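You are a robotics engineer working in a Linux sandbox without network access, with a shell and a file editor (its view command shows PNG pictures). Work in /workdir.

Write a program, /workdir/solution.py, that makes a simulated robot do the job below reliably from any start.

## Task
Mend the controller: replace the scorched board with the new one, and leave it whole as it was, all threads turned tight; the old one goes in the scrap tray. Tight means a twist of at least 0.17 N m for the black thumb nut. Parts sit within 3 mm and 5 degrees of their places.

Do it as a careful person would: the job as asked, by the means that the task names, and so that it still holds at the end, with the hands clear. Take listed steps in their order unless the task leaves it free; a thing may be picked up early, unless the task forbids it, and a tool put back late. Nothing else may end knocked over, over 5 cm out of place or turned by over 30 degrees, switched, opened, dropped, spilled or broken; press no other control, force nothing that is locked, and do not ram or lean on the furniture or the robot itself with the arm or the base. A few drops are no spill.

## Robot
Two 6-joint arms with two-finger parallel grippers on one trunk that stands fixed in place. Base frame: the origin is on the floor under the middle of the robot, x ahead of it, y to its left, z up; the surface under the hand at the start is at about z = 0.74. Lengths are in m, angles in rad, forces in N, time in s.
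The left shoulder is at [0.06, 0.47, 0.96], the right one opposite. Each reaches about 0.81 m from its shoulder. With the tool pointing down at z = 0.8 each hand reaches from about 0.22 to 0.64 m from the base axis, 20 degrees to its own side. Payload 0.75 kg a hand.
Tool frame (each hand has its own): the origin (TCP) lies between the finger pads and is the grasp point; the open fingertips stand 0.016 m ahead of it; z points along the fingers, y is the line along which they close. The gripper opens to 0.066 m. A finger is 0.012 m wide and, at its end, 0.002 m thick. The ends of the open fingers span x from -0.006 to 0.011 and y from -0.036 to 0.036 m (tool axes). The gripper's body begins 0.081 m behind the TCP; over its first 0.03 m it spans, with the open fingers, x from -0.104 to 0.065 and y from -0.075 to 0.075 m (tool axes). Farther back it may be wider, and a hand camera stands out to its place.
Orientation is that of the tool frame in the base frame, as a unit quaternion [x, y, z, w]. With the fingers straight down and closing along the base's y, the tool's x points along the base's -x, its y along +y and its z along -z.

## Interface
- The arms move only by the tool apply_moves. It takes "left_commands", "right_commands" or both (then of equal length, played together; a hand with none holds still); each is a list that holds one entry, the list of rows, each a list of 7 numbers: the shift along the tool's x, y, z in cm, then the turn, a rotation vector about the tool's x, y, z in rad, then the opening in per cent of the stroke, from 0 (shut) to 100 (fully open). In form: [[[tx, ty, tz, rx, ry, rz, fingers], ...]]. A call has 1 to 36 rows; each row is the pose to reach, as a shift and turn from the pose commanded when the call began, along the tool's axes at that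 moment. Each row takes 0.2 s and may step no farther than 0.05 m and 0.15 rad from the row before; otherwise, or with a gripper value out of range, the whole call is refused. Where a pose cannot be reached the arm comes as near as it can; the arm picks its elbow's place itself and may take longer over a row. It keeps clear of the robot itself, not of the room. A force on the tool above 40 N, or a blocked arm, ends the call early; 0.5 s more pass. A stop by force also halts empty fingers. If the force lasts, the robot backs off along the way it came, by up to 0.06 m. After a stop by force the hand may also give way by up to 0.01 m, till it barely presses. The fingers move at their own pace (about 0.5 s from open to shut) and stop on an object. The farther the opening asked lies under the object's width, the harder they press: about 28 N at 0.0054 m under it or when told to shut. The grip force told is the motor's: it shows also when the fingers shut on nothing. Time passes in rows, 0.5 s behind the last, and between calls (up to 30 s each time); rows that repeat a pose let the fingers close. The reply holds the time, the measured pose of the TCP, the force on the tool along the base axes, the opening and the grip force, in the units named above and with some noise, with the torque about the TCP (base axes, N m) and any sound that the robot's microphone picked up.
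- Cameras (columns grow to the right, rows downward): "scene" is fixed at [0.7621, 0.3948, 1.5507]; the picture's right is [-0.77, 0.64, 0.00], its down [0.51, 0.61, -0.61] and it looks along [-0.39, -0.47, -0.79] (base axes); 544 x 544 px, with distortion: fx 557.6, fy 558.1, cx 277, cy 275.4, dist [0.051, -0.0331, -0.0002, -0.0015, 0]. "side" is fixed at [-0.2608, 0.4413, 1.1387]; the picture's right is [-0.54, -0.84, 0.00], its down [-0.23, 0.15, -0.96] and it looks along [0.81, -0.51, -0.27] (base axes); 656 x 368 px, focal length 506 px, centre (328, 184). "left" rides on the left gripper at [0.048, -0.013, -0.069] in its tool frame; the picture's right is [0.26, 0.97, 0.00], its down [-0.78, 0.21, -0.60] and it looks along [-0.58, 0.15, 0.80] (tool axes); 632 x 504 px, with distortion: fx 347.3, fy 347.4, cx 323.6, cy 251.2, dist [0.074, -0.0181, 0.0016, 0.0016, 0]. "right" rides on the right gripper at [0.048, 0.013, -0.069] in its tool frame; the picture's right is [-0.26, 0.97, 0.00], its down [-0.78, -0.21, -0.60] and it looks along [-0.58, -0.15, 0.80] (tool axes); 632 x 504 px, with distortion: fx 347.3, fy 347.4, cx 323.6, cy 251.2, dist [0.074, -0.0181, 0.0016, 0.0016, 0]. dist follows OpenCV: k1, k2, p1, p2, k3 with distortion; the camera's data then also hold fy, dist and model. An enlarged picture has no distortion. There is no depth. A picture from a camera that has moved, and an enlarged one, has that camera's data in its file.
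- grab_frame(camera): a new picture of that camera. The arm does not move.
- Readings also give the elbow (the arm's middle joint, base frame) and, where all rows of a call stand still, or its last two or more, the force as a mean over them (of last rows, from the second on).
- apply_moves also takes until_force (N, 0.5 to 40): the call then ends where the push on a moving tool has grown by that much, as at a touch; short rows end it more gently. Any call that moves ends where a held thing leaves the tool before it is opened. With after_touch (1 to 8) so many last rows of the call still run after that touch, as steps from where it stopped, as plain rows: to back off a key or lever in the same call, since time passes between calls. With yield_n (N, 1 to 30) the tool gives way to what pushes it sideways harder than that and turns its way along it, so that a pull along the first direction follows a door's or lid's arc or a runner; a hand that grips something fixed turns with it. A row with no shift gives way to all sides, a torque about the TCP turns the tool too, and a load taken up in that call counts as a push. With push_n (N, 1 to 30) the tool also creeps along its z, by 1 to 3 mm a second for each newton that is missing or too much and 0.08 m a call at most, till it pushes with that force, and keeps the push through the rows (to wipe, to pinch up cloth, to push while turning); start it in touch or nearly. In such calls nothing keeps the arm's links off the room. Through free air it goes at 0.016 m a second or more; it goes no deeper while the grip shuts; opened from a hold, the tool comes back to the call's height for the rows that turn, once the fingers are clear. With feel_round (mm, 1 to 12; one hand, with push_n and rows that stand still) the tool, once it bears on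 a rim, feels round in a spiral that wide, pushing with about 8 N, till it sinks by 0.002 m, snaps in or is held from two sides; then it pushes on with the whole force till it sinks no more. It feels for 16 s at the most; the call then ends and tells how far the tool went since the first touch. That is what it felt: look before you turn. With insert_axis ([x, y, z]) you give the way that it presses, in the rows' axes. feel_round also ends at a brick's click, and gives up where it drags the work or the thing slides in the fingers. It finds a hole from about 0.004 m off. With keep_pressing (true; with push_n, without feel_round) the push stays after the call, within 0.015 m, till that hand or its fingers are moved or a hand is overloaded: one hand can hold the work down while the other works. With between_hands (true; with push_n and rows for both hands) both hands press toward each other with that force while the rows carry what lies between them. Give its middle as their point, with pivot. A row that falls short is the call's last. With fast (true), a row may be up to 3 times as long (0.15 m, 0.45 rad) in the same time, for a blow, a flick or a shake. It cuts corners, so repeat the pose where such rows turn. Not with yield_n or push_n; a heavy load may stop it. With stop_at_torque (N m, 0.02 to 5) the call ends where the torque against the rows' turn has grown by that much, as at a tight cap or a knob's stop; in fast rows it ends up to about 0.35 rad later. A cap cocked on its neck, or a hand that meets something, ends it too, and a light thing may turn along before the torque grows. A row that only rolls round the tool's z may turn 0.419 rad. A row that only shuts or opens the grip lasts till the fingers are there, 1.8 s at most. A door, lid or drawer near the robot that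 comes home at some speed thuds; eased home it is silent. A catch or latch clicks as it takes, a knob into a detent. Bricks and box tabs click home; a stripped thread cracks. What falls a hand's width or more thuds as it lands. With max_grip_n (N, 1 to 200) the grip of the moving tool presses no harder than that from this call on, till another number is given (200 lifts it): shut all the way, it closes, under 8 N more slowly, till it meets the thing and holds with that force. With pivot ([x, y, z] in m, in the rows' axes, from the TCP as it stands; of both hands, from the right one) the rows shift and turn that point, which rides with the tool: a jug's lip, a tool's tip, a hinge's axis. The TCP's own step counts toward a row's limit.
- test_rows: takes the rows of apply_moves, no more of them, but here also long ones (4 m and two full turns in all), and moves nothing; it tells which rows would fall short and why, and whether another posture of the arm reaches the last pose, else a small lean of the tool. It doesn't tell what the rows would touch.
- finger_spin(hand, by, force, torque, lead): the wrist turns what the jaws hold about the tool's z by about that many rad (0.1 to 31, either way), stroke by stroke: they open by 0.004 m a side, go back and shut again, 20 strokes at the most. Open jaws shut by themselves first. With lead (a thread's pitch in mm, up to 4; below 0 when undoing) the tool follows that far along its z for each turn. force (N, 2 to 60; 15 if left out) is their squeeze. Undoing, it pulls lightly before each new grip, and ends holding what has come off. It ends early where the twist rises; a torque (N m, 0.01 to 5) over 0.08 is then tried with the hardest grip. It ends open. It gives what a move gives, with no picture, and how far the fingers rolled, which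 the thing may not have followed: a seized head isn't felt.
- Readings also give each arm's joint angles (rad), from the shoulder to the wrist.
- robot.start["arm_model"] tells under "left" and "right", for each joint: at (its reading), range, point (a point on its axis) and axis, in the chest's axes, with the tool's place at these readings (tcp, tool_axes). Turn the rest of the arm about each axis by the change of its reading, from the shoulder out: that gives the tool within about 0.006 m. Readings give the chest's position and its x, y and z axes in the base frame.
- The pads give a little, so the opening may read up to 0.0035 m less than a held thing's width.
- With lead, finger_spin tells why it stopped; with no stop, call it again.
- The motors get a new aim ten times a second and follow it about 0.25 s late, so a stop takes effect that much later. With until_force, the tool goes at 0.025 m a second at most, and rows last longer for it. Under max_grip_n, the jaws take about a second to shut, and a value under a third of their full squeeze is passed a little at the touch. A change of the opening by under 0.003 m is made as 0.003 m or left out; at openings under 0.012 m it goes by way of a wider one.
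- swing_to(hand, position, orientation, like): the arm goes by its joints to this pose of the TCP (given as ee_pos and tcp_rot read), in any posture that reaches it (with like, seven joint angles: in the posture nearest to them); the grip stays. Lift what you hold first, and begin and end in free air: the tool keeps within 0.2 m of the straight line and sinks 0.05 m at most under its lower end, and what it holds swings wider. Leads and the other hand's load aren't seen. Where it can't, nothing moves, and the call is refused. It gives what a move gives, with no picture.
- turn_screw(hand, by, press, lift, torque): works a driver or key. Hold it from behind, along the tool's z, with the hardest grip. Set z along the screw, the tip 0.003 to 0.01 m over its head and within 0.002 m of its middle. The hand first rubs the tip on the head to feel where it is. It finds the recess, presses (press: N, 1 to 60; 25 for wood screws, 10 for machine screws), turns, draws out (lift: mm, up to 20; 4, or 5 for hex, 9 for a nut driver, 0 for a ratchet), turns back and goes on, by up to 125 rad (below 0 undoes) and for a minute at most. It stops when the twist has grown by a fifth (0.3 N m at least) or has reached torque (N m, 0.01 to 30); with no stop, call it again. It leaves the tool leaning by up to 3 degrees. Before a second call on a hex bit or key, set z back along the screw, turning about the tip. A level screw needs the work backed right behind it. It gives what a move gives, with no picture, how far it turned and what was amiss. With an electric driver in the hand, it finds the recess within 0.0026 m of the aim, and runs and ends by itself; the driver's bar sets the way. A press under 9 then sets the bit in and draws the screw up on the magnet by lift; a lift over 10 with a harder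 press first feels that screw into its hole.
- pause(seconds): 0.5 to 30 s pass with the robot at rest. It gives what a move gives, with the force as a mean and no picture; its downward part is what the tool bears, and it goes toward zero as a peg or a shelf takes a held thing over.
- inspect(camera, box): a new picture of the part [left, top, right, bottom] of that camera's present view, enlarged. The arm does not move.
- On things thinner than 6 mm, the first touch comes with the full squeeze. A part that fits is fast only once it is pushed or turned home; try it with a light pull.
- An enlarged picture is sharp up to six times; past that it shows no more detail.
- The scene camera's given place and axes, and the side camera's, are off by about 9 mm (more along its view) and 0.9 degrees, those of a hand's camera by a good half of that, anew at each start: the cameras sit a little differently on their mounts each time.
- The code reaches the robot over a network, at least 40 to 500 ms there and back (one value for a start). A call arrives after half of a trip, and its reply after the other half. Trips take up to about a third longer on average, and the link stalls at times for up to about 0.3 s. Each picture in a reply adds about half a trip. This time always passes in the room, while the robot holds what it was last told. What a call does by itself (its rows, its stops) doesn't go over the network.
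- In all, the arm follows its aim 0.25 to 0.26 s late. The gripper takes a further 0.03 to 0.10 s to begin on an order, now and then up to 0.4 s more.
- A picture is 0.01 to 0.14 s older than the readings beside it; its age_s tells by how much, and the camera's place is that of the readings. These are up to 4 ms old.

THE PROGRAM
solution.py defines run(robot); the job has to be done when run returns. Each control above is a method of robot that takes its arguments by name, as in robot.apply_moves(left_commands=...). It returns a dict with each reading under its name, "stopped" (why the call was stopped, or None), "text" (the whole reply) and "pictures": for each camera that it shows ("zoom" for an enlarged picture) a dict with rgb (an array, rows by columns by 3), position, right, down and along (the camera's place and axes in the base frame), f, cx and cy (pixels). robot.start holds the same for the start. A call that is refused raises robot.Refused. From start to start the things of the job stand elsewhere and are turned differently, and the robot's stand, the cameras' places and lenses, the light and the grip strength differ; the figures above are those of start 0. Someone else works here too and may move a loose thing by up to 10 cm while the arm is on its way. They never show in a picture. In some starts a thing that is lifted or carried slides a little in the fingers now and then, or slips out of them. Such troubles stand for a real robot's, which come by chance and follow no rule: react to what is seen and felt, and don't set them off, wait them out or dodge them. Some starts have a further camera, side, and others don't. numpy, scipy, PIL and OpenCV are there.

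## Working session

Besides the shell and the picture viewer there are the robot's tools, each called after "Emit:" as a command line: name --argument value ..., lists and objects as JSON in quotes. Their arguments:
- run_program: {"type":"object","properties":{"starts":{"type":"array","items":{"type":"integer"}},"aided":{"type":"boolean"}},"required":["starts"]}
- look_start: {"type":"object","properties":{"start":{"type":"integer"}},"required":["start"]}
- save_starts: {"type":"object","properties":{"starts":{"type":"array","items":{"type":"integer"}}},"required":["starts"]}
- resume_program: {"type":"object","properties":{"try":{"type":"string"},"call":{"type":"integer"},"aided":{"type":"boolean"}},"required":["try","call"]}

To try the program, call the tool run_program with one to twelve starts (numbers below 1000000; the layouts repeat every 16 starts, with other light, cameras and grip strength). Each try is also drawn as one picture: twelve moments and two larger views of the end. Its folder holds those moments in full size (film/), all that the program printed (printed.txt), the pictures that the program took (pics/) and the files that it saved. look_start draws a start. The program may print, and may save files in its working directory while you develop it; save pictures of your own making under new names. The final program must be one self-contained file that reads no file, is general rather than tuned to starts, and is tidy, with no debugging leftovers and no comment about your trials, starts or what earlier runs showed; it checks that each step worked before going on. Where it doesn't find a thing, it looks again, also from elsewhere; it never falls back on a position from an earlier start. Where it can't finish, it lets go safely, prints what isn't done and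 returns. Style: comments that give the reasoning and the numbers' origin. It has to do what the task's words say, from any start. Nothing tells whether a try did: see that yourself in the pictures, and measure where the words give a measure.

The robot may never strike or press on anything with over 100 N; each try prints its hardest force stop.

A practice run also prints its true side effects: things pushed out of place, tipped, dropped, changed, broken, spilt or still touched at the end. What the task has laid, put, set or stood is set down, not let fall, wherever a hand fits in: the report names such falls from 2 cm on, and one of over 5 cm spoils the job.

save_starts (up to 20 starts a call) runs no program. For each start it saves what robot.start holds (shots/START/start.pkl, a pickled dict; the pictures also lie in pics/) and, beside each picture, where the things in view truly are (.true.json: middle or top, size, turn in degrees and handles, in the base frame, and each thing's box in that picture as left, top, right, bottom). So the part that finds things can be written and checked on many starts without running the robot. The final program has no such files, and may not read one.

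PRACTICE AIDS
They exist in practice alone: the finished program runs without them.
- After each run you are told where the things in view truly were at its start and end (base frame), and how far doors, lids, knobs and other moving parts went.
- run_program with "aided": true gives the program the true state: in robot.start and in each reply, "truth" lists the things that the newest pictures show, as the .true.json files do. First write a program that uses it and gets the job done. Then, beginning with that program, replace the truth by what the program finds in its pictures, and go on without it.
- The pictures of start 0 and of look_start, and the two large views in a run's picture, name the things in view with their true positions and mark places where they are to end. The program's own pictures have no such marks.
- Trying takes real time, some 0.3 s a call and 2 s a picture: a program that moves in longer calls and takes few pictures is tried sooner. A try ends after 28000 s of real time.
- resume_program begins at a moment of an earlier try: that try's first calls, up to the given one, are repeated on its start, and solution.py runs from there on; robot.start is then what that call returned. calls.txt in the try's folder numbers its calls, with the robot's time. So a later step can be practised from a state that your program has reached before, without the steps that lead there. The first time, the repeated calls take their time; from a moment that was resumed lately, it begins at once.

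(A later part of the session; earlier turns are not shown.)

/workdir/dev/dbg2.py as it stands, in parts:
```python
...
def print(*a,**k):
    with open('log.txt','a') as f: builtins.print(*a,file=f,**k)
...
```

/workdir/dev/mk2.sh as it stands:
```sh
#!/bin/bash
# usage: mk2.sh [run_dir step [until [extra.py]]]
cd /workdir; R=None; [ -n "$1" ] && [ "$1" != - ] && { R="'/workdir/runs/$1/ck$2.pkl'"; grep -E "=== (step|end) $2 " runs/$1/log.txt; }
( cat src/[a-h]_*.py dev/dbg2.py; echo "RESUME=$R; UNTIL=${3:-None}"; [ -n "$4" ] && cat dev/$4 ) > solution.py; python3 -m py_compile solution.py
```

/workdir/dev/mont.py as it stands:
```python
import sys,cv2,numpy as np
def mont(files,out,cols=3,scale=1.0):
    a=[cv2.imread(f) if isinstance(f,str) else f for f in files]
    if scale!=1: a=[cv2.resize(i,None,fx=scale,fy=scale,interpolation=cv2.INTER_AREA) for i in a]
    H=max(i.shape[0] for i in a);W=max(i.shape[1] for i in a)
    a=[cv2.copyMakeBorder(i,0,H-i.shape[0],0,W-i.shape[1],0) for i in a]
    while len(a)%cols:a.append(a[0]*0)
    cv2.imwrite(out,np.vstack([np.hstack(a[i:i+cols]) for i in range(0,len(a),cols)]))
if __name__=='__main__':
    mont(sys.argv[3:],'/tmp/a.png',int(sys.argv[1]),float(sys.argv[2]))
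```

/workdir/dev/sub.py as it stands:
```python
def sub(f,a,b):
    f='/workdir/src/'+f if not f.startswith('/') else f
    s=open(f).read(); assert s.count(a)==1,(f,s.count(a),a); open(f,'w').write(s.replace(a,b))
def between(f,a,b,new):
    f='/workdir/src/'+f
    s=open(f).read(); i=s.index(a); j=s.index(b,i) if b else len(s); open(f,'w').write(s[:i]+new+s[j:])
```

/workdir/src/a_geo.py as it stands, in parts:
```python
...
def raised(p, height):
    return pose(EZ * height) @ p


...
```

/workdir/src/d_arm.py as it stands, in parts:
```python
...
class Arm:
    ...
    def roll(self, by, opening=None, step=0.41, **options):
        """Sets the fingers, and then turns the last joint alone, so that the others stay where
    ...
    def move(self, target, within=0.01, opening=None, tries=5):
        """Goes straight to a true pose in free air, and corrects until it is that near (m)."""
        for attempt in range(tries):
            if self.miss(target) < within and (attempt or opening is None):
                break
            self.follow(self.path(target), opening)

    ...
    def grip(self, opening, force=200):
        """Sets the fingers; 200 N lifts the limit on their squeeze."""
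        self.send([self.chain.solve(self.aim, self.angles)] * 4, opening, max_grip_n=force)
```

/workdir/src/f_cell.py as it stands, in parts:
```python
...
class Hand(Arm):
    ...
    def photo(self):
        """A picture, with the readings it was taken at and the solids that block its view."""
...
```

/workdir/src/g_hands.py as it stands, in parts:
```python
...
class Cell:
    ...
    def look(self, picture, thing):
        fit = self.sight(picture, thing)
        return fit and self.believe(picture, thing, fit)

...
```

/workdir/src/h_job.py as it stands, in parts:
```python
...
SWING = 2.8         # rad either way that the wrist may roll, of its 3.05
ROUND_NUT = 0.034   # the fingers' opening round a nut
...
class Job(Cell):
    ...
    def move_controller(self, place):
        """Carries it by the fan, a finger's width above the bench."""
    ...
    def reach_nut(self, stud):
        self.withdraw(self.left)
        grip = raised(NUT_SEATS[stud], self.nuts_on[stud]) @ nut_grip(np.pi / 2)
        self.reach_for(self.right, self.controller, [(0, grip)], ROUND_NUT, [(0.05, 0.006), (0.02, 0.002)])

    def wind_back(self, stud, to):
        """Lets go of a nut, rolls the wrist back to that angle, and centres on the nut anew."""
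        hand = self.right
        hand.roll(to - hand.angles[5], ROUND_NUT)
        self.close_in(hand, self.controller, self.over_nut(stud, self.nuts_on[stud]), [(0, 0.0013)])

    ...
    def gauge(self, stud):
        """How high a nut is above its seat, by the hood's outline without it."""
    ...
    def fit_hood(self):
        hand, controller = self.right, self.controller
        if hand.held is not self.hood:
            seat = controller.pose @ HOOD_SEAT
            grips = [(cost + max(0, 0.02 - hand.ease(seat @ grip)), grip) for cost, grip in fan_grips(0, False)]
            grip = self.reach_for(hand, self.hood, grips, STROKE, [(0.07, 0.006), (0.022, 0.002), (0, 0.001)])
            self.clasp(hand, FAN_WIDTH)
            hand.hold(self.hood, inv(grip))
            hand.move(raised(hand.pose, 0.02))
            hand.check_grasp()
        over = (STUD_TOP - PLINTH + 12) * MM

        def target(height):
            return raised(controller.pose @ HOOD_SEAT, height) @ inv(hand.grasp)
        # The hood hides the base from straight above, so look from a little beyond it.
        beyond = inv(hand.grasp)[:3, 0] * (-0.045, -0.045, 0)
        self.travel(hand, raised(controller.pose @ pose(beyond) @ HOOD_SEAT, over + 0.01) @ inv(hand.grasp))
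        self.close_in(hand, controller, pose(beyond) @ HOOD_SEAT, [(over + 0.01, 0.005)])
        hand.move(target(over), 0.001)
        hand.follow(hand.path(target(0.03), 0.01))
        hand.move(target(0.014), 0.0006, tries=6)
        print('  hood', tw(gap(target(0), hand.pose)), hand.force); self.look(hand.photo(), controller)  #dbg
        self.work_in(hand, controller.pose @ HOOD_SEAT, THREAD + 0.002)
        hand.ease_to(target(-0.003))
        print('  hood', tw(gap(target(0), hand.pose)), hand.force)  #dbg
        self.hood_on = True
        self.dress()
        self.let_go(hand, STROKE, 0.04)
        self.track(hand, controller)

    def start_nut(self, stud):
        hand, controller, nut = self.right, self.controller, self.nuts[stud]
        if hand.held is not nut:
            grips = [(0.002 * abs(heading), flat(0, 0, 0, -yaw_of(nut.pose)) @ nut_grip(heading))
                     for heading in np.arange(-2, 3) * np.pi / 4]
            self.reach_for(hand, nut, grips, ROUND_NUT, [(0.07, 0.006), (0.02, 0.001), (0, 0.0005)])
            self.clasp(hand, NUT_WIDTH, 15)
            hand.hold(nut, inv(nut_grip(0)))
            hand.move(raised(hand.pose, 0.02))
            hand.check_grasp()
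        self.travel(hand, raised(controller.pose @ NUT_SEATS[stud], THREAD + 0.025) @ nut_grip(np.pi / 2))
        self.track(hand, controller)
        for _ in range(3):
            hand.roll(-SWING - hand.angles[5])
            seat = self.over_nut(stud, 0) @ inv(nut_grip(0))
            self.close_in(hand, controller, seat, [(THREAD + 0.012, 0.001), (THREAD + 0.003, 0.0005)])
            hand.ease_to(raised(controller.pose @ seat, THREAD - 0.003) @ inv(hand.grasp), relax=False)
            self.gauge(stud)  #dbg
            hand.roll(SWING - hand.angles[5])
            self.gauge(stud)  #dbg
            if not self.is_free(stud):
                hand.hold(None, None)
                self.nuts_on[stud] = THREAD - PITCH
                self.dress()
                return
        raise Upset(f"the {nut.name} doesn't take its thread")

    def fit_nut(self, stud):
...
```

```bash
cd /workdir; dev/lastlog 170 | tail -150
```

```text
runs/030_start9/
=== step 10 put the hood on call 336 t 0 cpu 1
  see r hood 0.84/196 [0.5 -0.6 -0.4 | 0.2 0.0 -0.3] chi 1
  stage 0.070 miss 4.2 [0.9 -2.8 -4.9 | -0.7 0.6 -0.1]
  see r hood 0.77/160 [0.3 0.3 -0.1 | 0.1 -0.0 -0.1] chi 1
  stage 0.022 miss 1.5 [-0.5 -1.1 1.5 | -0.0 -0.1 -0.0]
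  see r hood 0.80/151 [0.2 0.3 -0.1 | 0.2 -0.1 -0.1] chi 1
  stage 0.000 miss 1.1 [0.4 -0.9 -0.7 | -0.0 0.1 -0.1]
  clasp r 0.0396 30.0
  grasp hood 0.67/124 [0.2 -0.0 0.8 | 0.1 -0.4 0.1] w 0.0396
  grasp hood 0.69/125 [0.0 -0.1 0.8 | -0.0 0.1 0.1] w 0.0396
  see r controller 0.93/73 [-0.7 -0.5 -0.4 | -0.3 0.1 -0.0] chi 1
  stage 0.088 miss 2.5 [-1.7 0.1 3.1 | 0.9 -0.3 -0.0]
  hood [0.5 -0.1 13.7 | 0.0 -0.1 0.2] [ 2.   2.6 -1.5]
  MISS r controller 0.53/14
  in [0.4 0.3 -0.5 | -0.1 -0.0 -0.0] [ 0.9  1.1 -0.3]
  hood [0.5 -0.1 -0.8 | 0.1 -0.2 0.1] [-2.  -1.7 -0.5]
  see r controller 0.84/168 [0.1 -0.0 -0.7 | -0.4 -0.0 -0.0] chi 2
=== step 11 tighten the left nut call 366 t 663.7 cpu 3
  see r left nut 0.79/42 [2.2 0.1 -0.7 | 0.1 0.0 -0.1] chi 1
  stage 0.070 miss 2.5 [2.2 1.3 0.1 | 0.1 0.0 0.1]
  see r left nut 0.84/46 [0.0 0.0 -0.8 | 0.0 0.6 -0.0] chi 0
  stage 0.020 miss 0.7 [0.3 0.4 0.6 | -0.0 -0.0 0.2]
  see r left nut 0.84/47 [-0.1 -0.1 -0.2 | 0.2 0.9 -0.0] chi 0
  stage 0.000 miss 0.4 [-0.2 -0.1 -0.5 | -0.1 0.1 0.1]
  clasp r 0.021 15.2
  grasp left nut 0.73/39 [-0.3 -0.1 0.6 | 0.0 1.6 -0.0] w 0.021
  grasp left nut 0.78/43 [-0.3 -0.1 0.6 | 0.1 1.6 -0.0] w 0.021
  see r controller 0.75/144 [-0.5 0.5 -0.1 | 0.6 0.3 0.2] chi 6
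  grasp left nut 0.81/44 [-0.2 -0.1 0.6 | 0.1 0.9 -0.0] w 0.021
  see r controller 0.91/78 [-0.1 -0.6 1.0 | 0.1 -0.6 0.3] chi 1
  stage 0.019 miss 0.8 [-0.6 -0.3 0.8 | 0.3 -0.6 0.1]
  grasp left nut 0.82/46 [-0.2 -0.1 0.5 | 0.1 1.0 -0.0] w 0.021
  see r controller 0.91/78 [0.3 -0.3 -0.1 | 0.0 -0.4 0.2] chi 1
  stage 0.010 miss 1.0 [0.6 -0.7 0.6 | -0.2 0.0 0.0]
  grasp left nut 0.80/45 [-0.2 -0.1 0.5 | 0.1 1.1 -0.0] w 0.021
  see r controller 0.92/76 [0.6 0.1 0.0 | -0.0 -0.2 0.1] chi 1
  stage 0.010 miss 1.1 [0.9 -0.7 -0.2 | -0.1 0.0 -0.1]
  grasp left nut 0.83/46 [-0.1 -0.1 0.5 | 0.0 0.9 -0.0] w 0.021
  see r controller 0.88/72 [0.0 -0.0 0.3 | 0.0 -0.1 0.1] chi 0
  stage 0.010 miss 1.1 [0.9 -0.4 0.3 | 0.1 -0.1 0.1]
  grasp left nut 0.84/47 [-0.1 -0.1 0.5 | 0.1 2.4 0.0] w 0.021
  see r controller 0.89/70 [0.2 -0.0 -0.0 | 0.0 -0.2 0.1] chi 0
  stage 0.010 miss 1.2 [1.2 -0.1 0.1 | -0.8 1.1 -0.1]
  gauge 0.88/64 0.82/44 [-0.1 -0.6 5.6 | 0.0 -0.0 0.0] count 9000.0 [-5.5 -9.5  1.2]
  gauge 0.94/103 0.77/44 [-0.0 -0.2 4.8 | 0.0 0.0 0.0] count 9000.0 [-0.5 -0.4  8. ]
  gauge 0.91/110 0.80/44 [0.1 -0.3 5.0 | 0.0 0.0 -0.0] count 9000.0 [ 2.3  2.5 -6.1]
  see r controller 0.83/121 [-0.4 0.1 0.2 | 0.1 -0.2 0.2] chi 0
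  stage 0.000 miss 0.5 [0.4 0.1 0.4 | 0.1 -0.1 0.1]
  wind 5.55 M -0.03 w 0.0210 F 18 [-0.3 -1.4 -1.6]
  see r controller 0.88/132 [0.2 0.1 0.1 | 0.1 -0.4 0.2] chi 1
  stage 0.000 miss 0.8 [0.1 0.8 -0.2 | 0.0 -0.2 0.0]
  wind 5.56 M -0.01 w 0.0207 F 17 [ 1.7 -0.7 -0.6]
  see r controller 0.85/119 [0.8 0.4 0.3 | 0.0 -0.6 0.1] chi 3
  stage 0.000 miss 1.8 [1.5 0.8 0.5 | -0.1 -0.3 -0.2]
  wind 5.56 M -0.02 w 0.0210 F 18 [-0.6  0.   0.4]
  see r controller 0.78/117 [0.0 -0.1 0.9 | 0.1 -0.8 0.6] chi 7
  stage 0.000 miss 0.5 [0.3 -0.3 0.5 | -0.2 -0.1 0.1]
  wind 5.56 M -0.02 w 0.0210 F 18 [-0.6 -2.  -3.6]
  see r controller 0.80/117 [0.9 0.7 0.8 | 0.2 -0.8 0.3] chi 6
  stage 0.000 miss 1.1 [1.1 0.3 -0.3 | 0.1 -0.2 -0.1]
  wind 5.57 M -0.02 w 0.0207 F 18 [-1.9 -1.5  0.2]
  see r controller 0.78/123 [0.7 -1.0 0.4 | 0.1 -0.6 0.4] chi 5
  stage 0.000 miss 1.4 [-0.2 -0.6 -2.0 | -0.0 -0.1 -0.0]
  STOP 445 stopped in row 15 (right hand): the torque grew by the amount asked; the commanded pose is now the measured one
  wind 4.58 M 0.09 w 0.0204 F 15 [-0.8  2.4 -0.1]
  see r controller 0.71/75 [-0.2 -1.0 -1.0 | -0.7 -0.1 0.1] chi 2
  stage 0.000 miss 1.0 [-0.0 0.4 -1.5 | -0.2 0.0 -0.3]
  STOP 450 stopped in row 9 (right hand): the torque grew by the amount asked; the commanded pose is now the measured one
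  wind 0.40 M 0.08 w 0.0204 F 30 [-1.1 -1.7  0.2]
  gauge 0.80/59 0.80/44 [-0.5 -0.0 -0.1 | -0.0 -0.0 0.0] count 0.0 [-0.6 -0.8 -0.3]
=== end 12 call 453 t 834.8
```

```bash
cd /workdir; cat > dev/x5.py <<'E'

def extra(job):
    hand = job.right
    def nut_turn():
        r = job.robot.grab_frame(camera='right')
        t = r.get('truth') or []
        t = t if isinstance(t, list) else t.get('things', t)
        return [(x.get('name','')[-6:], x.get('turn', x.get('turn_deg', x.get('turned')))) for x in t if 'nut' in x.get('name','') or 'base' in x.get('name','')] or t
    job.fit_nut(1)
    for stud in (1, 0):
        job.reach_nut(stud); job.wind_back(stud, -1.0)
        hand.grip(0)
        print('TEST', nut_turn(), hand.torque)
        for k in range(9):
            hand.roll(0.012 if k < 4 else 0.03); a = hand.torque
            print('  T %.4f %.3f' % (hand.angles[5], hand.torque), nut_turn(), hand.width)
        hand.grip(ROUND_NUT); hand.move(raised(hand.pose, 0.03))
    job.move_controller(job.home)
E
dev/mk2.sh 030_start9 12 12 x5.py; cat shots/0/pics/*right.true.json 2>/dev/null | head -30 || ls shots/0
```

```text
=== end 12 call 453 t 834.8
{"time_s": 0.0, "things": [{"name": "controller base", "centre": [0.443, -0.081, 0.78], "size": [0.152, 0.066, 0.081], "yaw": -23.0, "tilt": 0, "foot_top_z": [0.74, 0.821], "box": [463, -8, 532, 142]}, {"name": "fan hood", "centre": [0.443, -0.081, 0.791], "size": [0.152, 0.066, 0.075], "yaw": -23.0, "tilt": 0, "foot_top_z": [0.754, 0.829], "box": [468, -12, 655, 148]}, {"name": "board", "centre": [0.493, -0.225, 0.773], "size": [0.012, 0.046, 0.05], "yaw": -54.0, "tilt": 2, "foot_top_z": [0.748, 0.798], "box": [373, 145, 409, 189]}, {"name": "black thumb nut", "centre": [0.385, -0.056, 0.821], "size": [0.022, 0.022, 0.014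], "yaw": -23.0, "tilt": 0, "foot_top_z": [0.814, 0.828], "box": [611, -12, 653, 5]}, {"name": "black thumb nut", "centre": [0.501, -0.105, 0.821], "size": [0.022, 0.022, 0.014], "yaw": -23.0, "tilt": 0, "foot_top_z": [0.814, 0.828]}, {"name": "scrap", "top": [0.445, 0.23, 0.744], "size": [0.144, 0.104], "yaw": -90.0}, {"name": "scrap tray", "centre": [0.445, 0.23, 0.754], "size": [0.15, 0.11, 0.028], "yaw": -90.0, "tilt": 0, "foot_top_z": [0.74, 0.768]}, {"name": "card rest", "centre": [0.491, -0.222, 0.751], "size": [0.06, 0.07, 0.022], "yaw": -54.0, "tilt": 0, "foot_top_z": [0.74, 0.762], "box": [346, 110, 430, 192]}, {"name": "controller leaflet", "centre": [0.716, -0.065, 0.873], "size": [0.42, 0.193, 0.265], "yaw": -78.0, "tilt": 0, "foot_top_z": [0.74, 1.005], "box": [357, 238, 657, 517]}]}
```

Emit:
resume_program --try "030_start9" --call 453 --aided true

```text
start 9: the program ran to its end; ended at 1125 s after 185 calls; force stops 0; side effects: none; picture: runs/031_start9/film.png
truly, at the start (base frame, m): controller base middle [0.476, -0.145, 0.78], turned -61.0 degrees; fan hood middle [0.476, -0.145, 0.791], turned -61.0 degrees; board middle [0.347, -0.276, 0.773], turned -65.0 degrees; black thumb nut middle [0.446, -0.09, 0.821], turned -61.0 degrees; black thumb nut middle [0.507, -0.201, 0.821], turned -61.0 degrees; scrap top [0.445, 0.13, 0.744], turned -90.0 degrees; card rest middle [0.345, -0.273, 0.751], turned -65.0 degrees; scrap tray middle [0.445, 0.13, 0.754], turned -90.0 degrees; controller leaflet middle [0.71, -0.12, 0.873], turned -97.0 degrees
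truly, at the end (base frame, m): controller base middle [0.473, -0.144, 0.78], turned -61.0 degrees; fan hood middle [0.474, -0.144, 0.791], turned -61.0 degrees; board middle [0.458, -0.117, 0.781], turned -61.0 degrees; board middle [0.474, -0.145, 0.781], turned -61.0 degrees; board middle [0.489, -0.173, 0.781], turned -61.0 degrees; black thumb nut middle [0.443, -0.089, 0.821], turned -12.0 degrees; black thumb nut middle [0.504, -0.199, 0.821], turned -29.0 degrees; scorched board middle [0.445, 0.132, 0.75], turned 96.0 degrees; scrap top [0.445, 0.13, 0.744], turned -90.0 degrees; card rest middle [0.344, -0.274, 0.751], turned -65.0 degrees; label middle [0.443, 0.5, 0.815], turned -90.0 degrees; controller leaflet middle [0.71, -0.12, 0.873], turned -97.0 degrees; label feeder middle [0.476, 0.5, 0.777], turned -90.0 degrees; scrap tray middle [0.445, 0.13, 0.754], turned -90.0 degrees; mailer right inner wall middle [0.357, 0.653, 0.741], turned to 0.0 degrees (shut 90.0, open 0.0); mailer right wall top middle [0.357, 0.693, 0.741], turned to 0.0 degrees (shut 90.0, open 0.0)
truly, parts that move: mailer right inner wall turns from 90 (shut) to 0 (open) degrees: 0 at the start, 0 to 0 on the way, 0 at the end; mailer right wall top turns from 90 (shut) to 0 (open) degrees: 0 at the start, 0 to 0 on the way, 0 at the end
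```

```bash
cd /workdir; dev/lastlog 200 | tail -150
```

```text
runs/031_start9/
=== end 12 call 453 t 0
  see r right nut 0.74/39 [0.9 2.4 0.6 | 0.2 0.1 -0.1] chi 1
  stage 0.070 miss 3.1 [0.8 -1.4 -4.4 | -0.3 0.2 0.4]
  see r right nut 0.83/46 [0.6 0.8 0.3 | 0.2 1.1 -0.2] chi 2
  stage 0.020 miss 0.9 [0.9 0.1 -0.2 | 0.2 -0.2 -0.1]
  see r right nut 0.75/43 [0.2 0.3 -0.2 | -0.0 1.1 -0.1] chi 1
  stage 0.000 miss 1.1 [0.9 0.5 0.6 | 0.1 -0.1 -0.1]
  see r right nut 0.72/40 [-0.1 0.2 -0.1 | -0.1 0.9 -0.1] chi 0
  stage 0.000 miss 0.9 [0.2 0.6 -1.1 | 0.1 -0.1 -0.1]
  see r right nut 0.77/43 [-0.1 0.2 0.2 | 0.2 1.1 -0.0] chi 0
  stage 0.000 miss 0.8 [0.7 -0.2 0.1 | 0.0 -0.1 -0.0]
  see r right nut 0.86/51 [-0.2 -0.1 0.0 | -0.1 1.2 -0.0] chi 0
  stage 0.000 miss 0.4 [0.4 0.0 0.1 | -0.1 -0.1 0.1]
  clasp r 0.021 14.1
  grasp right nut 0.78/45 [-0.1 -0.1 -0.5 | 0.1 1.7 0.0] w 0.021
  grasp right nut 0.79/45 [-0.2 -0.1 -0.5 | 0.0 1.9 -0.0] w 0.021
  see r controller 0.85/97 [-1.5 0.6 0.7 | -0.1 0.6 -0.4] chi 2
  grasp right nut 0.80/46 [-0.0 -0.1 -0.6 | 0.1 1.2 0.0] w 0.021
  see r controller 0.73/142 [-0.8 -0.7 0.3 | -0.0 0.3 0.1] chi 1
  stage 0.019 miss 0.8 [0.5 0.1 0.9 | 0.4 -0.6 0.1]
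  grasp right nut 0.84/48 [0.0 -0.1 -0.7 | 0.1 1.2 0.0] w 0.021
  see r controller 0.76/141 [0.0 -0.2 -0.1 | 0.0 0.1 0.0] chi 0
  stage 0.010 miss 0.3 [0.3 -0.1 -0.3 | -0.0 0.0 -0.0]
  gauge 0.76/133 0.81/46 [-0.2 -0.6 5.6 | 0.0 -0.0 0.0] count 9000.0 [-3.5 -3.1  4.9]
  gauge 0.88/96 0.75/43 [-0.1 -0.7 4.9 | 0.0 0.0 0.0] count 9000.0 [-1.   0.4  4.3]
  gauge 0.89/94 0.76/43 [-0.2 -0.8 5.2 | 0.0 0.0 0.0] count 9000.0 [ 1.   0.4 -6.8]
  see r controller 0.73/174 [0.6 -0.9 -0.0 | 0.2 -0.2 -0.8] chi 3
  stage 0.000 miss 0.7 [-0.3 -0.6 0.1 | -0.1 -0.2 -0.7]
  wind 5.57 M -0.06 w 0.0207 F 17 [-1.8 -2.3  0. ]
  see r controller 0.75/177 [0.5 -0.2 -0.1 | 0.0 -0.1 -0.3] chi 1
  stage 0.000 miss 1.4 [0.7 -1.2 0.7 | 0.1 -0.1 -0.3]
  wind 5.56 M -0.00 w 0.0210 F 18 [0.5 2.5 0.7]
  see r controller 0.71/168 [0.1 0.1 -0.4 | 0.1 -0.1 -0.3] chi 1
  stage 0.000 miss 1.2 [0.2 -1.2 -0.0 | 0.1 -0.0 -0.6]
  wind 5.55 M -0.02 w 0.0204 F 18 [-1.5 -2.6  0.1]
  see r controller 0.75/179 [0.2 -0.5 -0.1 | 0.1 -0.2 -0.3] chi 2
  stage 0.000 miss 1.2 [-0.1 -1.0 -0.9 | 0.1 -0.2 -0.6]
  wind 5.56 M 0.01 w 0.0210 F 16 [-1.1 -3.3 -1.2]
  see r controller 0.71/162 [0.3 0.0 0.1 | -0.1 0.1 -0.1] chi 0
  stage 0.000 miss 0.8 [0.6 -0.1 0.8 | -0.0 -0.1 -0.0]
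  wind 5.55 M -0.04 w 0.0207 F 17 [-0.2 -0.3 -0.6]
  see r controller 0.76/175 [-0.1 -0.4 -0.1 | -0.0 -0.0 -0.3] chi 1
  stage 0.000 miss 0.4 [0.2 -0.4 -0.1 | 0.1 -0.0 -0.4]
  STOP 537 stopped in row 16 (right hand): the torque grew by the amount asked; the commanded pose is now the measured one
  wind 4.69 M -0.01 w 0.0207 F 17 [-1.4 -0.7  0. ]
  see r controller 0.70/209 [-0.4 0.0 0.7 | 0.1 0.4 -0.2] chi 3
  stage 0.000 miss 0.9 [0.1 -0.9 -0.6 | 0.2 0.0 -0.4]
  STOP 540 stopped in row 19 (right hand): the torque grew by the amount asked; the commanded pose is now the measured one
  wind 1.03 M 0.11 w 0.0204 F 30 [-1.3 -0.3  0.2]
  gauge 0.80/116 0.69/39 [-0.1 -0.0 -0.5 | -0.0 -0.0 0.0] count 0.0 [ 0.2 -0.4 -0. ]
  see r controller 0.85/161 [0.3 -0.5 -0.5 | 0.2 0.0 -1.0] chi 5
  stage 0.050 miss 2.9 [-2.5 -1.4 -0.6 | -0.1 0.1 -1.0]
  see r controller 0.80/126 [0.2 0.3 -0.1 | 0.1 0.1 -0.2] chi 1
  stage 0.020 miss 0.7 [-0.1 -0.0 1.2 | 0.3 -0.2 -0.0]
  see r controller 0.71/199 [-0.7 -0.3 0.7 | -0.1 0.2 0.1] chi 1
  stage 0.000 miss 1.3 [-0.6 -0.2 2.0 | 0.1 -0.0 0.1]
TEST [('r base', None), ('mb nut', None), ('mb nut', None)] -0.05818165106083676
  T -0.9902 -0.098 [('r base', None), ('mb nut', None), ('mb nut', None)] 0.0204
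  T -0.9836 -0.244 [('r base', None), ('mb nut', None), ('mb nut', None)] 0.0207
  T -0.9689 -0.222 [('r base', None), ('mb nut', None), ('mb nut', None)] 0.0207
  T -0.9602 -0.235 [('r base', None), ('mb nut', None), ('mb nut', None)] 0.0207
  T -0.9388 -0.293 [('r base', None), ('mb nut', None), ('mb nut', None)] 0.0207
  T -0.9007 -0.248 [('r base', None), ('mb nut', None), ('mb nut', None)] 0.0207
  T -0.8799 -0.236 [('r base', None), ('mb nut', None), ('mb nut', None)] 0.0207
  T -0.8450 -0.276 [('r base', None), ('mb nut', None), ('mb nut', None)] 0.0207
  T -0.8047 -0.153 [('r base', None), ('mb nut', None), ('mb nut', None)] 0.021
  see r controller 0.70/225 [1.1 -1.7 -0.2 | -0.7 -0.2 -0.4] chi 7
  stage 0.050 miss 1.6 [-0.8 -1.3 0.6 | -0.3 0.5 -0.3]
  see r controller 0.67/210 [1.0 0.8 -0.7 | 0.2 -0.4 -0.3] chi 10
  stage 0.020 miss 2.2 [1.6 -0.2 -2.5 | -0.4 0.0 -0.1]
  see r controller 0.71/69 [0.6 -1.2 0.8 | 0.2 -0.8 -0.6] chi 2
  stage 0.000 miss 1.7 [-1.3 -1.1 -0.4 | -0.5 0.2 0.0]
TEST [('r base', None), ('mb nut', None), ('mb nut', None)] -0.03198991315437811
  T -0.9878 -0.055 [('r base', None), ('mb nut', None), ('mb nut', None)] 0.0207
  T -0.9808 -0.130 [('r base', None), ('mb nut', None), ('mb nut', None)] 0.0207
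  T -0.9756 -0.184 [('r base', None), ('mb nut', None), ('mb nut', None)] 0.0207
  T -0.9634 -0.226 [('r base', None), ('mb nut', None), ('mb nut', None)] 0.0207
  T -0.9341 -0.225 [('r base', None), ('mb nut', None), ('mb nut', None)] 0.0207
  T -0.8938 -0.196 [('r base', None), ('mb nut', None), ('mb nut', None)] 0.021
  T -0.8641 -0.214 [('r base', None), ('mb nut', None), ('mb nut', None)] 0.021
  T -0.8331 -0.176 [('r base', None), ('mb nut', None), ('mb nut', None)] 0.021
  T -0.8049 -0.136 [('r base', None), ('mb nut', None), ('mb nut', None)] 0.021
  see r controller 0.70/225 [-0.2 1.9 0.5 | 0.2 0.4 -0.6] chi 6
  stage 0.060 miss 2.7 [1.8 -1.9 -0.8 | 0.2 0.1 -0.4]
  see r controller 0.77/194 [0.2 -0.3 -0.3 | -0.2 -0.1 -0.4] chi 5
  stage 0.022 miss 1.9 [-1.8 0.1 -1.1 | 0.0 0.3 0.0]
  see r controller 0.66/147 [0.1 -0.0 -0.0 | -0.1 -0.1 -0.1] chi 1
  stage 0.000 miss 1.4 [0.1 -1.1 1.4 | -0.2 0.0 0.0]
  clasp r 0.0396 30.1
  grasp controller 0.62/140 [-0.1 -0.0 -1.7 | 0.2 0.1 0.1] w 0.0396
  grasp controller 0.57/136 [-0.1 -0.0 -1.7 | 0.2 0.1 0.1] w 0.0396
  touch 0.004 [-1.6 -0.3 -6.4 | -0.3 0.6 -0.2] [ 3.5  3.6 -7.6]
  see r controller 0.71/220 [-0.5 -0.5 0.1 | 0.2 0.1 0.2] chi 1
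  see r controller 0.77/320 [0.5 0.1 -0.2 | 0.4 -0.2 -0.0] chi 4
```

```bash
cd /workdir; python3 - <<'E'
exec(open('dev/sub.py').read())
sub('h_job.py','''            self.gauge(stud)  #dbg
            hand.roll(SWING - hand.angles[5])
            self.gauge(stud)  #dbg
''','''            hand.roll(SWING - hand.angles[5])
''')
sub('h_job.py','''; self.look(hand.photo(), controller)  #dbg''','''  #dbg''')
E
dev/mk2.sh
```

```text
(no output)
```

Emit:
run_program --starts '[48,49,50,51,52,53,54,55]'

```text
start 48: the program ran to its end; ended at 892 s after 460 calls; force stops 0; side effects: none; picture: runs/032_start48/film.png
truly, at the start (base frame, m): controller base middle [0.443, -0.081, 0.78], turned -23.0 degrees; fan hood middle [0.443, -0.081, 0.791], turned -23.0 degrees; board middle [0.493, -0.226, 0.773], turned -54.0 degrees; black thumb nut middle [0.385, -0.056, 0.821], turned -23.0 degrees; black thumb nut middle [0.501, -0.106, 0.821], turned -23.0 degrees; scrap top [0.445, 0.23, 0.744], turned -90.0 degrees; scrap tray middle [0.445, 0.23, 0.754], turned -90.0 degrees; card rest middle [0.49, -0.223, 0.751], turned -54.0 degrees; controller leaflet middle [0.716, -0.065, 0.873], turned -78.0 degrees
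truly, at the end (base frame, m): controller base middle [0.443, -0.086, 0.78], turned -23.0 degrees; fan hood middle [0.443, -0.085, 0.791], turned -23.0 degrees; board middle [0.473, -0.099, 0.781], turned -23.0 degrees; black thumb nut middle [0.385, -0.061, 0.821], turned 14.0 degrees; black thumb nut middle [0.501, -0.11, 0.821], turned 5.0 degrees; scorched board middle [0.449, 0.225, 0.75], turned -89.0 degrees; scrap top [0.445, 0.23, 0.744], turned -90.0 degrees; card rest middle [0.49, -0.223, 0.751], turned -54.0 degrees; controller leaflet middle [0.716, -0.065, 0.873], turned -78.0 degrees; scrap tray middle [0.445, 0.23, 0.754], turned -90.0 degrees; label middle [0.443, 0.6, 0.815], turned -90.0 degrees; label feeder middle [0.476, 0.6, 0.777], turned -90.0 degrees

start 49: the program ran to its end; ended at 598 s after 302 calls; force stops 0; side effects: none; picture: runs/032_start49/film.png
truly, at the start (base frame, m): controller base middle [0.309, -0.042, 0.78], turned -54.0 degrees; fan hood middle [0.309, -0.042, 0.791], turned -54.0 degrees; board middle [0.463, -0.153, 0.773], turned -77.0 degrees; black thumb nut middle [0.272, 0.009, 0.821], turned -54.0 degrees; black thumb nut middle [0.345, -0.093, 0.821], turned -54.0 degrees; scrap top [0.445, 0.23, 0.744], turned -90.0 degrees; scrap tray middle [0.445, 0.23, 0.754], turned -90.0 degrees; card rest middle [0.462, -0.149, 0.751], turned -77.0 degrees; controller leaflet middle [0.685, -0.123, 0.873], turned -72.0 degrees
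truly, at the end (base frame, m): controller base middle [0.295, -0.048, 0.78], turned -89.0 degrees; fan hood middle [0.435, -0.421, 0.777], turned -4.0 degrees; board middle [0.294, -0.017, 0.781], turned -89.0 degrees; board middle [0.295, -0.049, 0.781], turned -89.0 degrees; board middle [0.296, -0.081, 0.781], turned -89.0 degrees; black thumb nut middle [0.415, -0.053, 0.747], turned 106.0 degrees; black thumb nut middle [0.278, -0.2, 0.747], turned 159.0 degrees; scorched board middle [0.45, 0.226, 0.75], turned -91.0 degrees; scrap top [0.445, 0.23, 0.744], turned -90.0 degrees; card rest middle [0.462, -0.149, 0.751], turned -77.0 degrees; controller leaflet middle [0.685, -0.123, 0.873], turned -72.0 degrees; scrap tray middle [0.445, 0.23, 0.754], turned -90.0 degrees; label middle [0.443, 0.6, 0.815], turned -90.0 degrees; label feeder middle [0.476, 0.6, 0.777], turned -90.0 degrees
FAILED at step 10

start 50: the program ran to its end; ended at 946 s after 510 calls; force stops 0; side effects: none; picture: runs/032_start50/film.png
truly, at the start (base frame, m): controller base middle [0.412, -0.073, 0.78], turned -60.0 degrees; fan hood middle [0.412, -0.073, 0.791], turned -60.0 degrees; board middle [0.254, -0.2, 0.773], turned -95.0 degrees; black thumb nut middle [0.381, -0.019, 0.821], turned -60.0 degrees; black thumb nut middle [0.444, -0.128, 0.821], turned -60.0 degrees; scrap top [0.395, 0.23, 0.744], turned -90.0 degrees; card rest middle [0.254, -0.197, 0.751], turned -95.0 degrees; controller leaflet middle [0.653, -0.087, 0.873], turned -88.0 degrees; scrap tray middle [0.395, 0.23, 0.754], turned -90.0 degrees
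truly, at the end (base frame, m): controller base middle [0.411, -0.075, 0.78], turned -60.0 degrees; fan hood middle [0.412, -0.076, 0.791], turned -60.0 degrees; board middle [0.428, -0.104, 0.781], turned -60.0 degrees; black thumb nut middle [0.379, -0.021, 0.821], turned 167.0 degrees; black thumb nut middle [0.443, -0.13, 0.821], turned -50.0 degrees; scorched board middle [0.396, 0.227, 0.75], turned 90.0 degrees; scrap top [0.396, 0.228, 0.744], turned -90.0 degrees; card rest middle [0.254, -0.197, 0.751], turned -95.0 degrees; controller leaflet middle [0.653, -0.087, 0.873], turned -88.0 degrees; scrap tray middle [0.396, 0.228, 0.754], turned -90.0 degrees; label middle [0.393, 0.6, 0.815], turned -90.0 degrees; label feeder middle [0.426, 0.6, 0.777], turned -90.0 degrees

start 51: the program ran to its end; ended at 748 s after 396 calls; force stops 0; side effects: none; picture: runs/032_start51/film.png
truly, at the start (base frame, m): controller base middle [0.405, -0.108, 0.78], turned -152.0 degrees; fan hood middle [0.405, -0.108, 0.791], turned -152.0 degrees; board middle [0.393, -0.283, 0.773], turned -110.0 degrees; black thumb nut middle [0.46, -0.078, 0.821], turned -152.0 degrees; black thumb nut middle [0.349, -0.137, 0.821], turned -152.0 degrees; scrap top [0.445, 0.18, 0.744], turned -90.0 degrees; card rest middle [0.394, -0.28, 0.751], turned -110.0 degrees; scrap tray middle [0.445, 0.18, 0.754], turned -90.0 degrees; controller leaflet middle [0.67, -0.116, 0.873], turned -74.0 degrees
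truly, at the end (base frame, m): controller base middle [0.254, -0.139, 0.78], turned -90.0 degrees; fan hood middle [0.255, -0.139, 0.791], turned -90.0 degrees; board middle [0.254, -0.172, 0.781], turned -90.0 degrees; black thumb nut middle [0.235, -0.079, 0.821], turned -3.0 degrees; black thumb nut middle [0.355, -0.383, 0.747], turned 112.0 degrees; scorched board middle [0.45, 0.177, 0.75], turned 90.0 degrees; scrap top [0.446, 0.178, 0.744], turned -90.0 degrees; card rest middle [0.394, -0.28, 0.751], turned -110.0 degrees; label middle [0.443, 0.55, 0.815], turned -90.0 degrees; scrap tray middle [0.446, 0.178, 0.754], turned -90.0 degrees; label feeder middle [0.476, 0.55, 0.777], turned -90.0 degrees; controller leaflet middle [0.67, -0.116, 0.873], turned -74.0 degrees; mailer right inner wall middle [0.357, 0.703, 0.741], turned to 0.0 degrees (shut 90.0, open 0.0)
truly, parts that move: mailer right inner wall turns from 90 (shut) to 0 (open) degrees: 0 at the start, 0 to 0 on the way, 0 at the end
FAILED at step 11

start 52: the program ran to its end; ended at 1013 s after 478 calls; force stops 0; side effects: none; picture: runs/032_start52/film.png
truly, at the start (base frame, m): controller base middle [0.444, 0.057, 0.78], turned -93.0 degrees; fan hood middle [0.444, 0.057, 0.791], turned -93.0 degrees; board middle [0.467, -0.112, 0.773], turned -110.0 degrees; black thumb nut middle [0.446, 0.12, 0.821], turned -93.0 degrees; black thumb nut middle [0.441, -0.006, 0.821], turned -93.0 degrees; scrap top [0.495, 0.28, 0.744], turned -90.0 degrees; card rest middle [0.468, -0.109, 0.751], turned -110.0 degrees; controller leaflet middle [0.631, -0.095, 0.873], turned -88.0 degrees; scrap tray middle [0.495, 0.28, 0.754], turned -90.0 degrees
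truly, at the end (base frame, m): controller base middle [0.446, 0.05, 0.78], turned -93.0 degrees; fan hood middle [0.447, 0.049, 0.791], turned -93.0 degrees; board middle [0.445, 0.017, 0.781], turned -93.0 degrees; black thumb nut middle [0.449, 0.113, 0.821], turned -83.0 degrees; black thumb nut middle [0.443, -0.013, 0.821], turned -88.0 degrees; scorched board middle [0.497, 0.281, 0.75], turned 96.0 degrees; scrap top [0.495, 0.28, 0.744], turned -90.0 degrees; card rest middle [0.467, -0.11, 0.751], turned -110.0 degrees; controller leaflet middle [0.631, -0.095, 0.873], turned -88.0 degrees; scrap tray middle [0.495, 0.28, 0.754], turned -90.0 degrees

start 53: the program ran to its end; ended at 184 s after 88 calls; force stops 0; side effects: none; picture: runs/032_start53/film.png
truly, at the start (base frame, m): controller base middle [0.311, -0.047, 0.78], turned -66.0 degrees; fan hood middle [0.311, -0.047, 0.791], turned -66.0 degrees; board middle [0.425, -0.197, 0.773], turned -97.0 degrees; black thumb nut middle [0.285, 0.011, 0.821], turned -66.0 degrees; black thumb nut middle [0.336, -0.104, 0.821], turned -66.0 degrees; scrap top [0.395, 0.23, 0.744], turned -90.0 degrees; card rest middle [0.425, -0.194, 0.751], turned -97.0 degrees; scrap tray middle [0.395, 0.23, 0.754], turned -90.0 degrees; controller leaflet middle [0.635, 0.075, 0.873], turned -105.0 degrees
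truly, at the end (base frame, m): controller base middle [0.311, -0.047, 0.78], turned -66.0 degrees; fan hood middle [0.311, -0.047, 0.791], turned -66.0 degrees; board middle [0.425, -0.197, 0.773], turned -97.0 degrees; black thumb nut middle [0.285, 0.011, 0.821], turned -66.0 degrees; black thumb nut middle [0.336, -0.104, 0.821], turned -66.0 degrees; scrap top [0.395, 0.23, 0.744], turned -90.0 degrees; scrap tray middle [0.395, 0.23, 0.754], turned -90.0 degrees; card rest middle [0.425, -0.194, 0.751], turned -97.0 degrees; label middle [0.393, 0.6, 0.815], turned -90.0 degrees; label feeder middle [0.426, 0.6, 0.777], turned -90.0 degrees
FAILED at step 0

start 54: the program ran to its end; ended at 147 s after 88 calls; force stops 0; side effects: none; picture: runs/032_start54/film.png
truly, at the start (base frame, m): controller base middle [0.316, -0.054, 0.78], turned -70.0 degrees; fan hood middle [0.316, -0.054, 0.791], turned -70.0 degrees; board middle [0.504, -0.277, 0.773], turned -94.0 degrees; black thumb nut middle [0.295, 0.005, 0.821], turned -70.0 degrees; black thumb nut middle [0.337, -0.113, 0.821], turned -70.0 degrees; scrap top [0.472, 0.049, 0.744], turned 87.0 degrees; scrap tray middle [0.472, 0.049, 0.754], turned 87.0 degrees; card rest middle [0.504, -0.273, 0.751], turned -94.0 degrees; controller leaflet middle [0.73, -0.001, 0.873], turned -74.0 degrees
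truly, at the end (base frame, m): controller base middle [0.316, -0.054, 0.78], turned -70.0 degrees; fan hood middle [0.316, -0.054, 0.791], turned -70.0 degrees; board middle [0.504, -0.277, 0.773], turned -94.0 degrees; black thumb nut middle [0.295, 0.005, 0.821], turned -70.0 degrees; black thumb nut middle [0.337, -0.113, 0.821], turned -70.0 degrees; scrap top [0.472, 0.049, 0.744], turned 87.0 degrees; label middle [0.443, 0.55, 0.815], turned -90.0 degrees; card rest middle [0.504, -0.273, 0.751], turned -94.0 degrees; label feeder middle [0.476, 0.55, 0.777], turned -90.0 degrees; scrap tray middle [0.472, 0.049, 0.754], turned 87.0 degrees
FAILED at step 0

start 55: the program ran to its end; ended at 1051 s after 541 calls; force stops 0; side effects: none; picture: runs/032_start55/film.png
truly, at the start (base frame, m): controller base middle [0.422, 0.056, 0.78], turned -95.0 degrees; fan hood middle [0.422, 0.056, 0.791], turned -95.0 degrees; board middle [0.555, -0.112, 0.773], turned -73.0 degrees; black thumb nut middle [0.428, 0.119, 0.821], turned -95.0 degrees; black thumb nut middle [0.417, -0.006, 0.821], turned -95.0 degrees; scrap top [0.545, 0.33, 0.744], turned -90.0 degrees; scrap tray middle [0.545, 0.33, 0.754], turned -90.0 degrees; card rest middle [0.553, -0.109, 0.751], turned -73.0 degrees
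truly, at the end (base frame, m): controller base middle [0.422, 0.053, 0.78], turned -95.0 degrees; fan hood middle [0.422, 0.053, 0.791], turned -95.0 degrees; board middle [0.419, 0.02, 0.781], turned -95.0 degrees; black thumb nut middle [0.428, 0.115, 0.821], turned -64.0 degrees; black thumb nut middle [0.416, -0.01, 0.821], turned -62.0 degrees; scorched board middle [0.548, 0.329, 0.75], turned 90.0 degrees; scrap top [0.545, 0.33, 0.744], turned -90.0 degrees; card rest middle [0.553, -0.109, 0.751], turned -73.0 degrees; scrap tray middle [0.545, 0.33, 0.754], turned -90.0 degrees; controller leaflet middle [0.831, 0.13, 0.873], turned -96.0 degrees
```

```bash
cd /workdir; cat > dev/sum <<'E'
#!/bin/bash
# usage: sum N  (last N runs)
cd /workdir; for d in $(ls -d runs/*/ | tail -${1:-4}); do echo "## $d $(grep -E '^=== ' $d/log.txt | tail -1)"; grep -nE "Trying|Upset|Trouble|Error|STOP.*(force|left the|block)|HEARD.*(thud|crack)|isn't done|Not done" $d/log.txt | cut -c1-${2:-150} | head -${3:-12}; done
E
chmod +x dev/sum; dev/sum 8
```

```text
## runs/032_start48/ === end 14 call 460 t 891.9
## runs/032_start49/ === step 10 put the hood on call 269 t 546.8 cpu 40
2:Trying again, since the controller isn't found.
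3:Trying again, since the controller isn't found.
178:  STOP 284 stopped in row 6 (right hand): the held thing left the tool; the commanded pose is now the measured one
179:Trying again, since the right hand was stopped in row 6 (right hand): the held thing left the tool; the commanded pose is now the measured one.
181:Trying again, since the hood isn't where it was.
183:Trying again, since the hood isn't where it was.
185:Trying again, since the hood isn't where it was.
204:    raise Upset(f"the {thing.name} isn't where it was")
205:<run_path>.Upset: the hood isn't where it was
## runs/032_start50/ === end 14 call 510 t 946.3
249:Trying again, since the right nut has moved.
## runs/032_start51/ === step 11 tighten the left nut call 256 t 513.4 cpu 36
206:Trying again, since the controller isn't where it was.
220:Trying again, since the controller isn't where it was.
228:Trying again, since the controller isn't where it was.
257:Trying again, since the controller isn't where it was.
284:    raise Upset("the fingers missed the nut")
285:<run_path>.Upset: the fingers missed the nut
## runs/032_start52/ === end 14 call 478 t 1012.0
105:  STOP 159 stopped in row 5 (right hand): the held thing left the tool; the commanded pose is now the measured one
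106:Trying again, since the right hand was stopped in row 5 (right hand): the held thing left the tool; the commanded pose is now the measured one.
304:  STOP 461 stopped in row 4 (left hand): the arm was blocked; the commanded pose is now the measured one
305:Trying again, since the left hand was stopped in row 4 (left hand): the arm was blocked; the commanded pose is now the measured one.
## runs/032_start53/ === step 0 look round call 0 t 0 cpu 1
2:Trying again, since the controller isn't found.
3:Trying again, since the controller isn't found.
4:Trying again, since the controller isn't found.
5:Trying again, since the controller isn't found.
17:    raise Upset(f"the {thing.name} isn't found")
18:<run_path>.Upset: the controller isn't found
## runs/032_start54/ === step 0 look round call 0 t 0 cpu 0
2:Trying again, since the controller isn't found.
3:Trying again, since the controller isn't found.
4:Trying again, since the controller isn't found.
5:Trying again, since the controller isn't found.
17:    raise Upset(f"the {thing.name} isn't found")
18:<run_path>.Upset: the controller isn't found
## runs/032_start55/ === end 14 call 541 t 1051.0
```

```bash
cd /workdir/runs/032_start53; ls pics | grep png | head -12 | tr '\n' ' '; python3 ../../dev/mont.py 3 0.7 $(ls pics/*right.png pics/*left.png | sort | sed -n 3,8p); sed -n 1,40p ../../dev/dv.py
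```

```text
000_left.png 000_right.png 000_scene.png 000_side.png 002_right.png 003_right.png 006_right.png 008_right.png 012_left.png 013_left.png 016_left.png 018_left.png import sys,pickle,json,glob
sys.path.insert(0,'/workdir/dev')
import os
for f in sorted(glob.glob('/workdir/src/[a-e]_*.py')): exec(compile(open(f).read(),f,'exec'))
from mont import mont
np.set_printoptions(precision=4, suppress=True, linewidth=200)
def load(f):
    if f.endswith('.pkl'): d=pickle.load(open(f,'rb'))
    else:
        d=json.load(open(f[:-4]+'.json'));d['rgb']=cv2.imread(f)[:,:,::-1]
    p=Picture(d);p.data=d;return p
def draw(pic,traces,s=2,match=3,crop=None):
    im=cv2.resize(pic.rgb[:,:,::-1],None,fx=s,fy=s,interpolation=cv2.INTER_CUBIC)
    for t in traces if isinstance(traces,list) else [traces]:
        if len(t.pixels)==0: continue
        sh,cl=t.match(match)
        for p,a,b in zip(t.pixels,sh,cl):
            col=(0,255,0) if abs(a)<1 and b>0.3 else (0,0,255)
            cv2.circle(im,tuple((((p+0.5)*s-0.5)*16).round().astype(int)),16,col,-1,cv2.LINE_AA,4)
    if crop: im=im[crop[1]*s:crop[3]*s,crop[0]*s:crop[2]*s]
    return im
def grid(pic,box,s,gamma=1.0):
    im=cv2.resize(pic.rgb[box[1]:box[3],box[0]:box[2],::-1],None,fx=s,fy=s,interpolation=cv2.INTER_CUBIC)
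    im=(255*(im/255.)**gamma).astype(np.uint8)
    st=10 if s>=5 else 20 if s>=2.5 else 50
    for x in range(-(-box[0]//st)*st,box[2],st):
        X=int((x-box[0]+0.5)*s);cv2.line(im,(X,0),(X,6),(0,0,255));cv2.putText(im,str(x),(X-10,17),0,0.35,(0,0,255))
        for y in range(-(-box[1]//st)*st,box[3],st): cv2.circle(im,(X,int((y-box[1]+0.5)*s)),1,(0,0,255),-1)
    for y in range(-(-box[1]//st)*st,box[3],st):
        Y=int((y-box[1]+0.5)*s);cv2.putText(im,str(y),(2,Y+4),0,0.35,(0,0,255))
    return im
def bundle(views,build,par,free,reaches=(8,5,3,3,2,2),verbose=True,sig=3.0):
    """views: dicts with pic, seen, key(optional), prior=(T,sig6) optional; build(par,view)->Shape"""
    par=dict(par);par0=dict(par)
    for reach in reaches:
        n=len(free);N=n+6*len(views);H=np.zeros((N,N));g=np.zeros(N);st=[]
        for i,v in enumerate(views):
            sh=build(par,v);t=Trace(v['pic'],sh,v['seen'],v.get('screens',()))
            if len(t.pixels)==0: H[n+6*i:n+6*i+6,n+6*i:n+6*i+6]+=np.eye(6);continue
            d,cl=t.match(reach);J=np.zeros((len(d),n+6));eye=inv(v['seen'])[:3,3]
```

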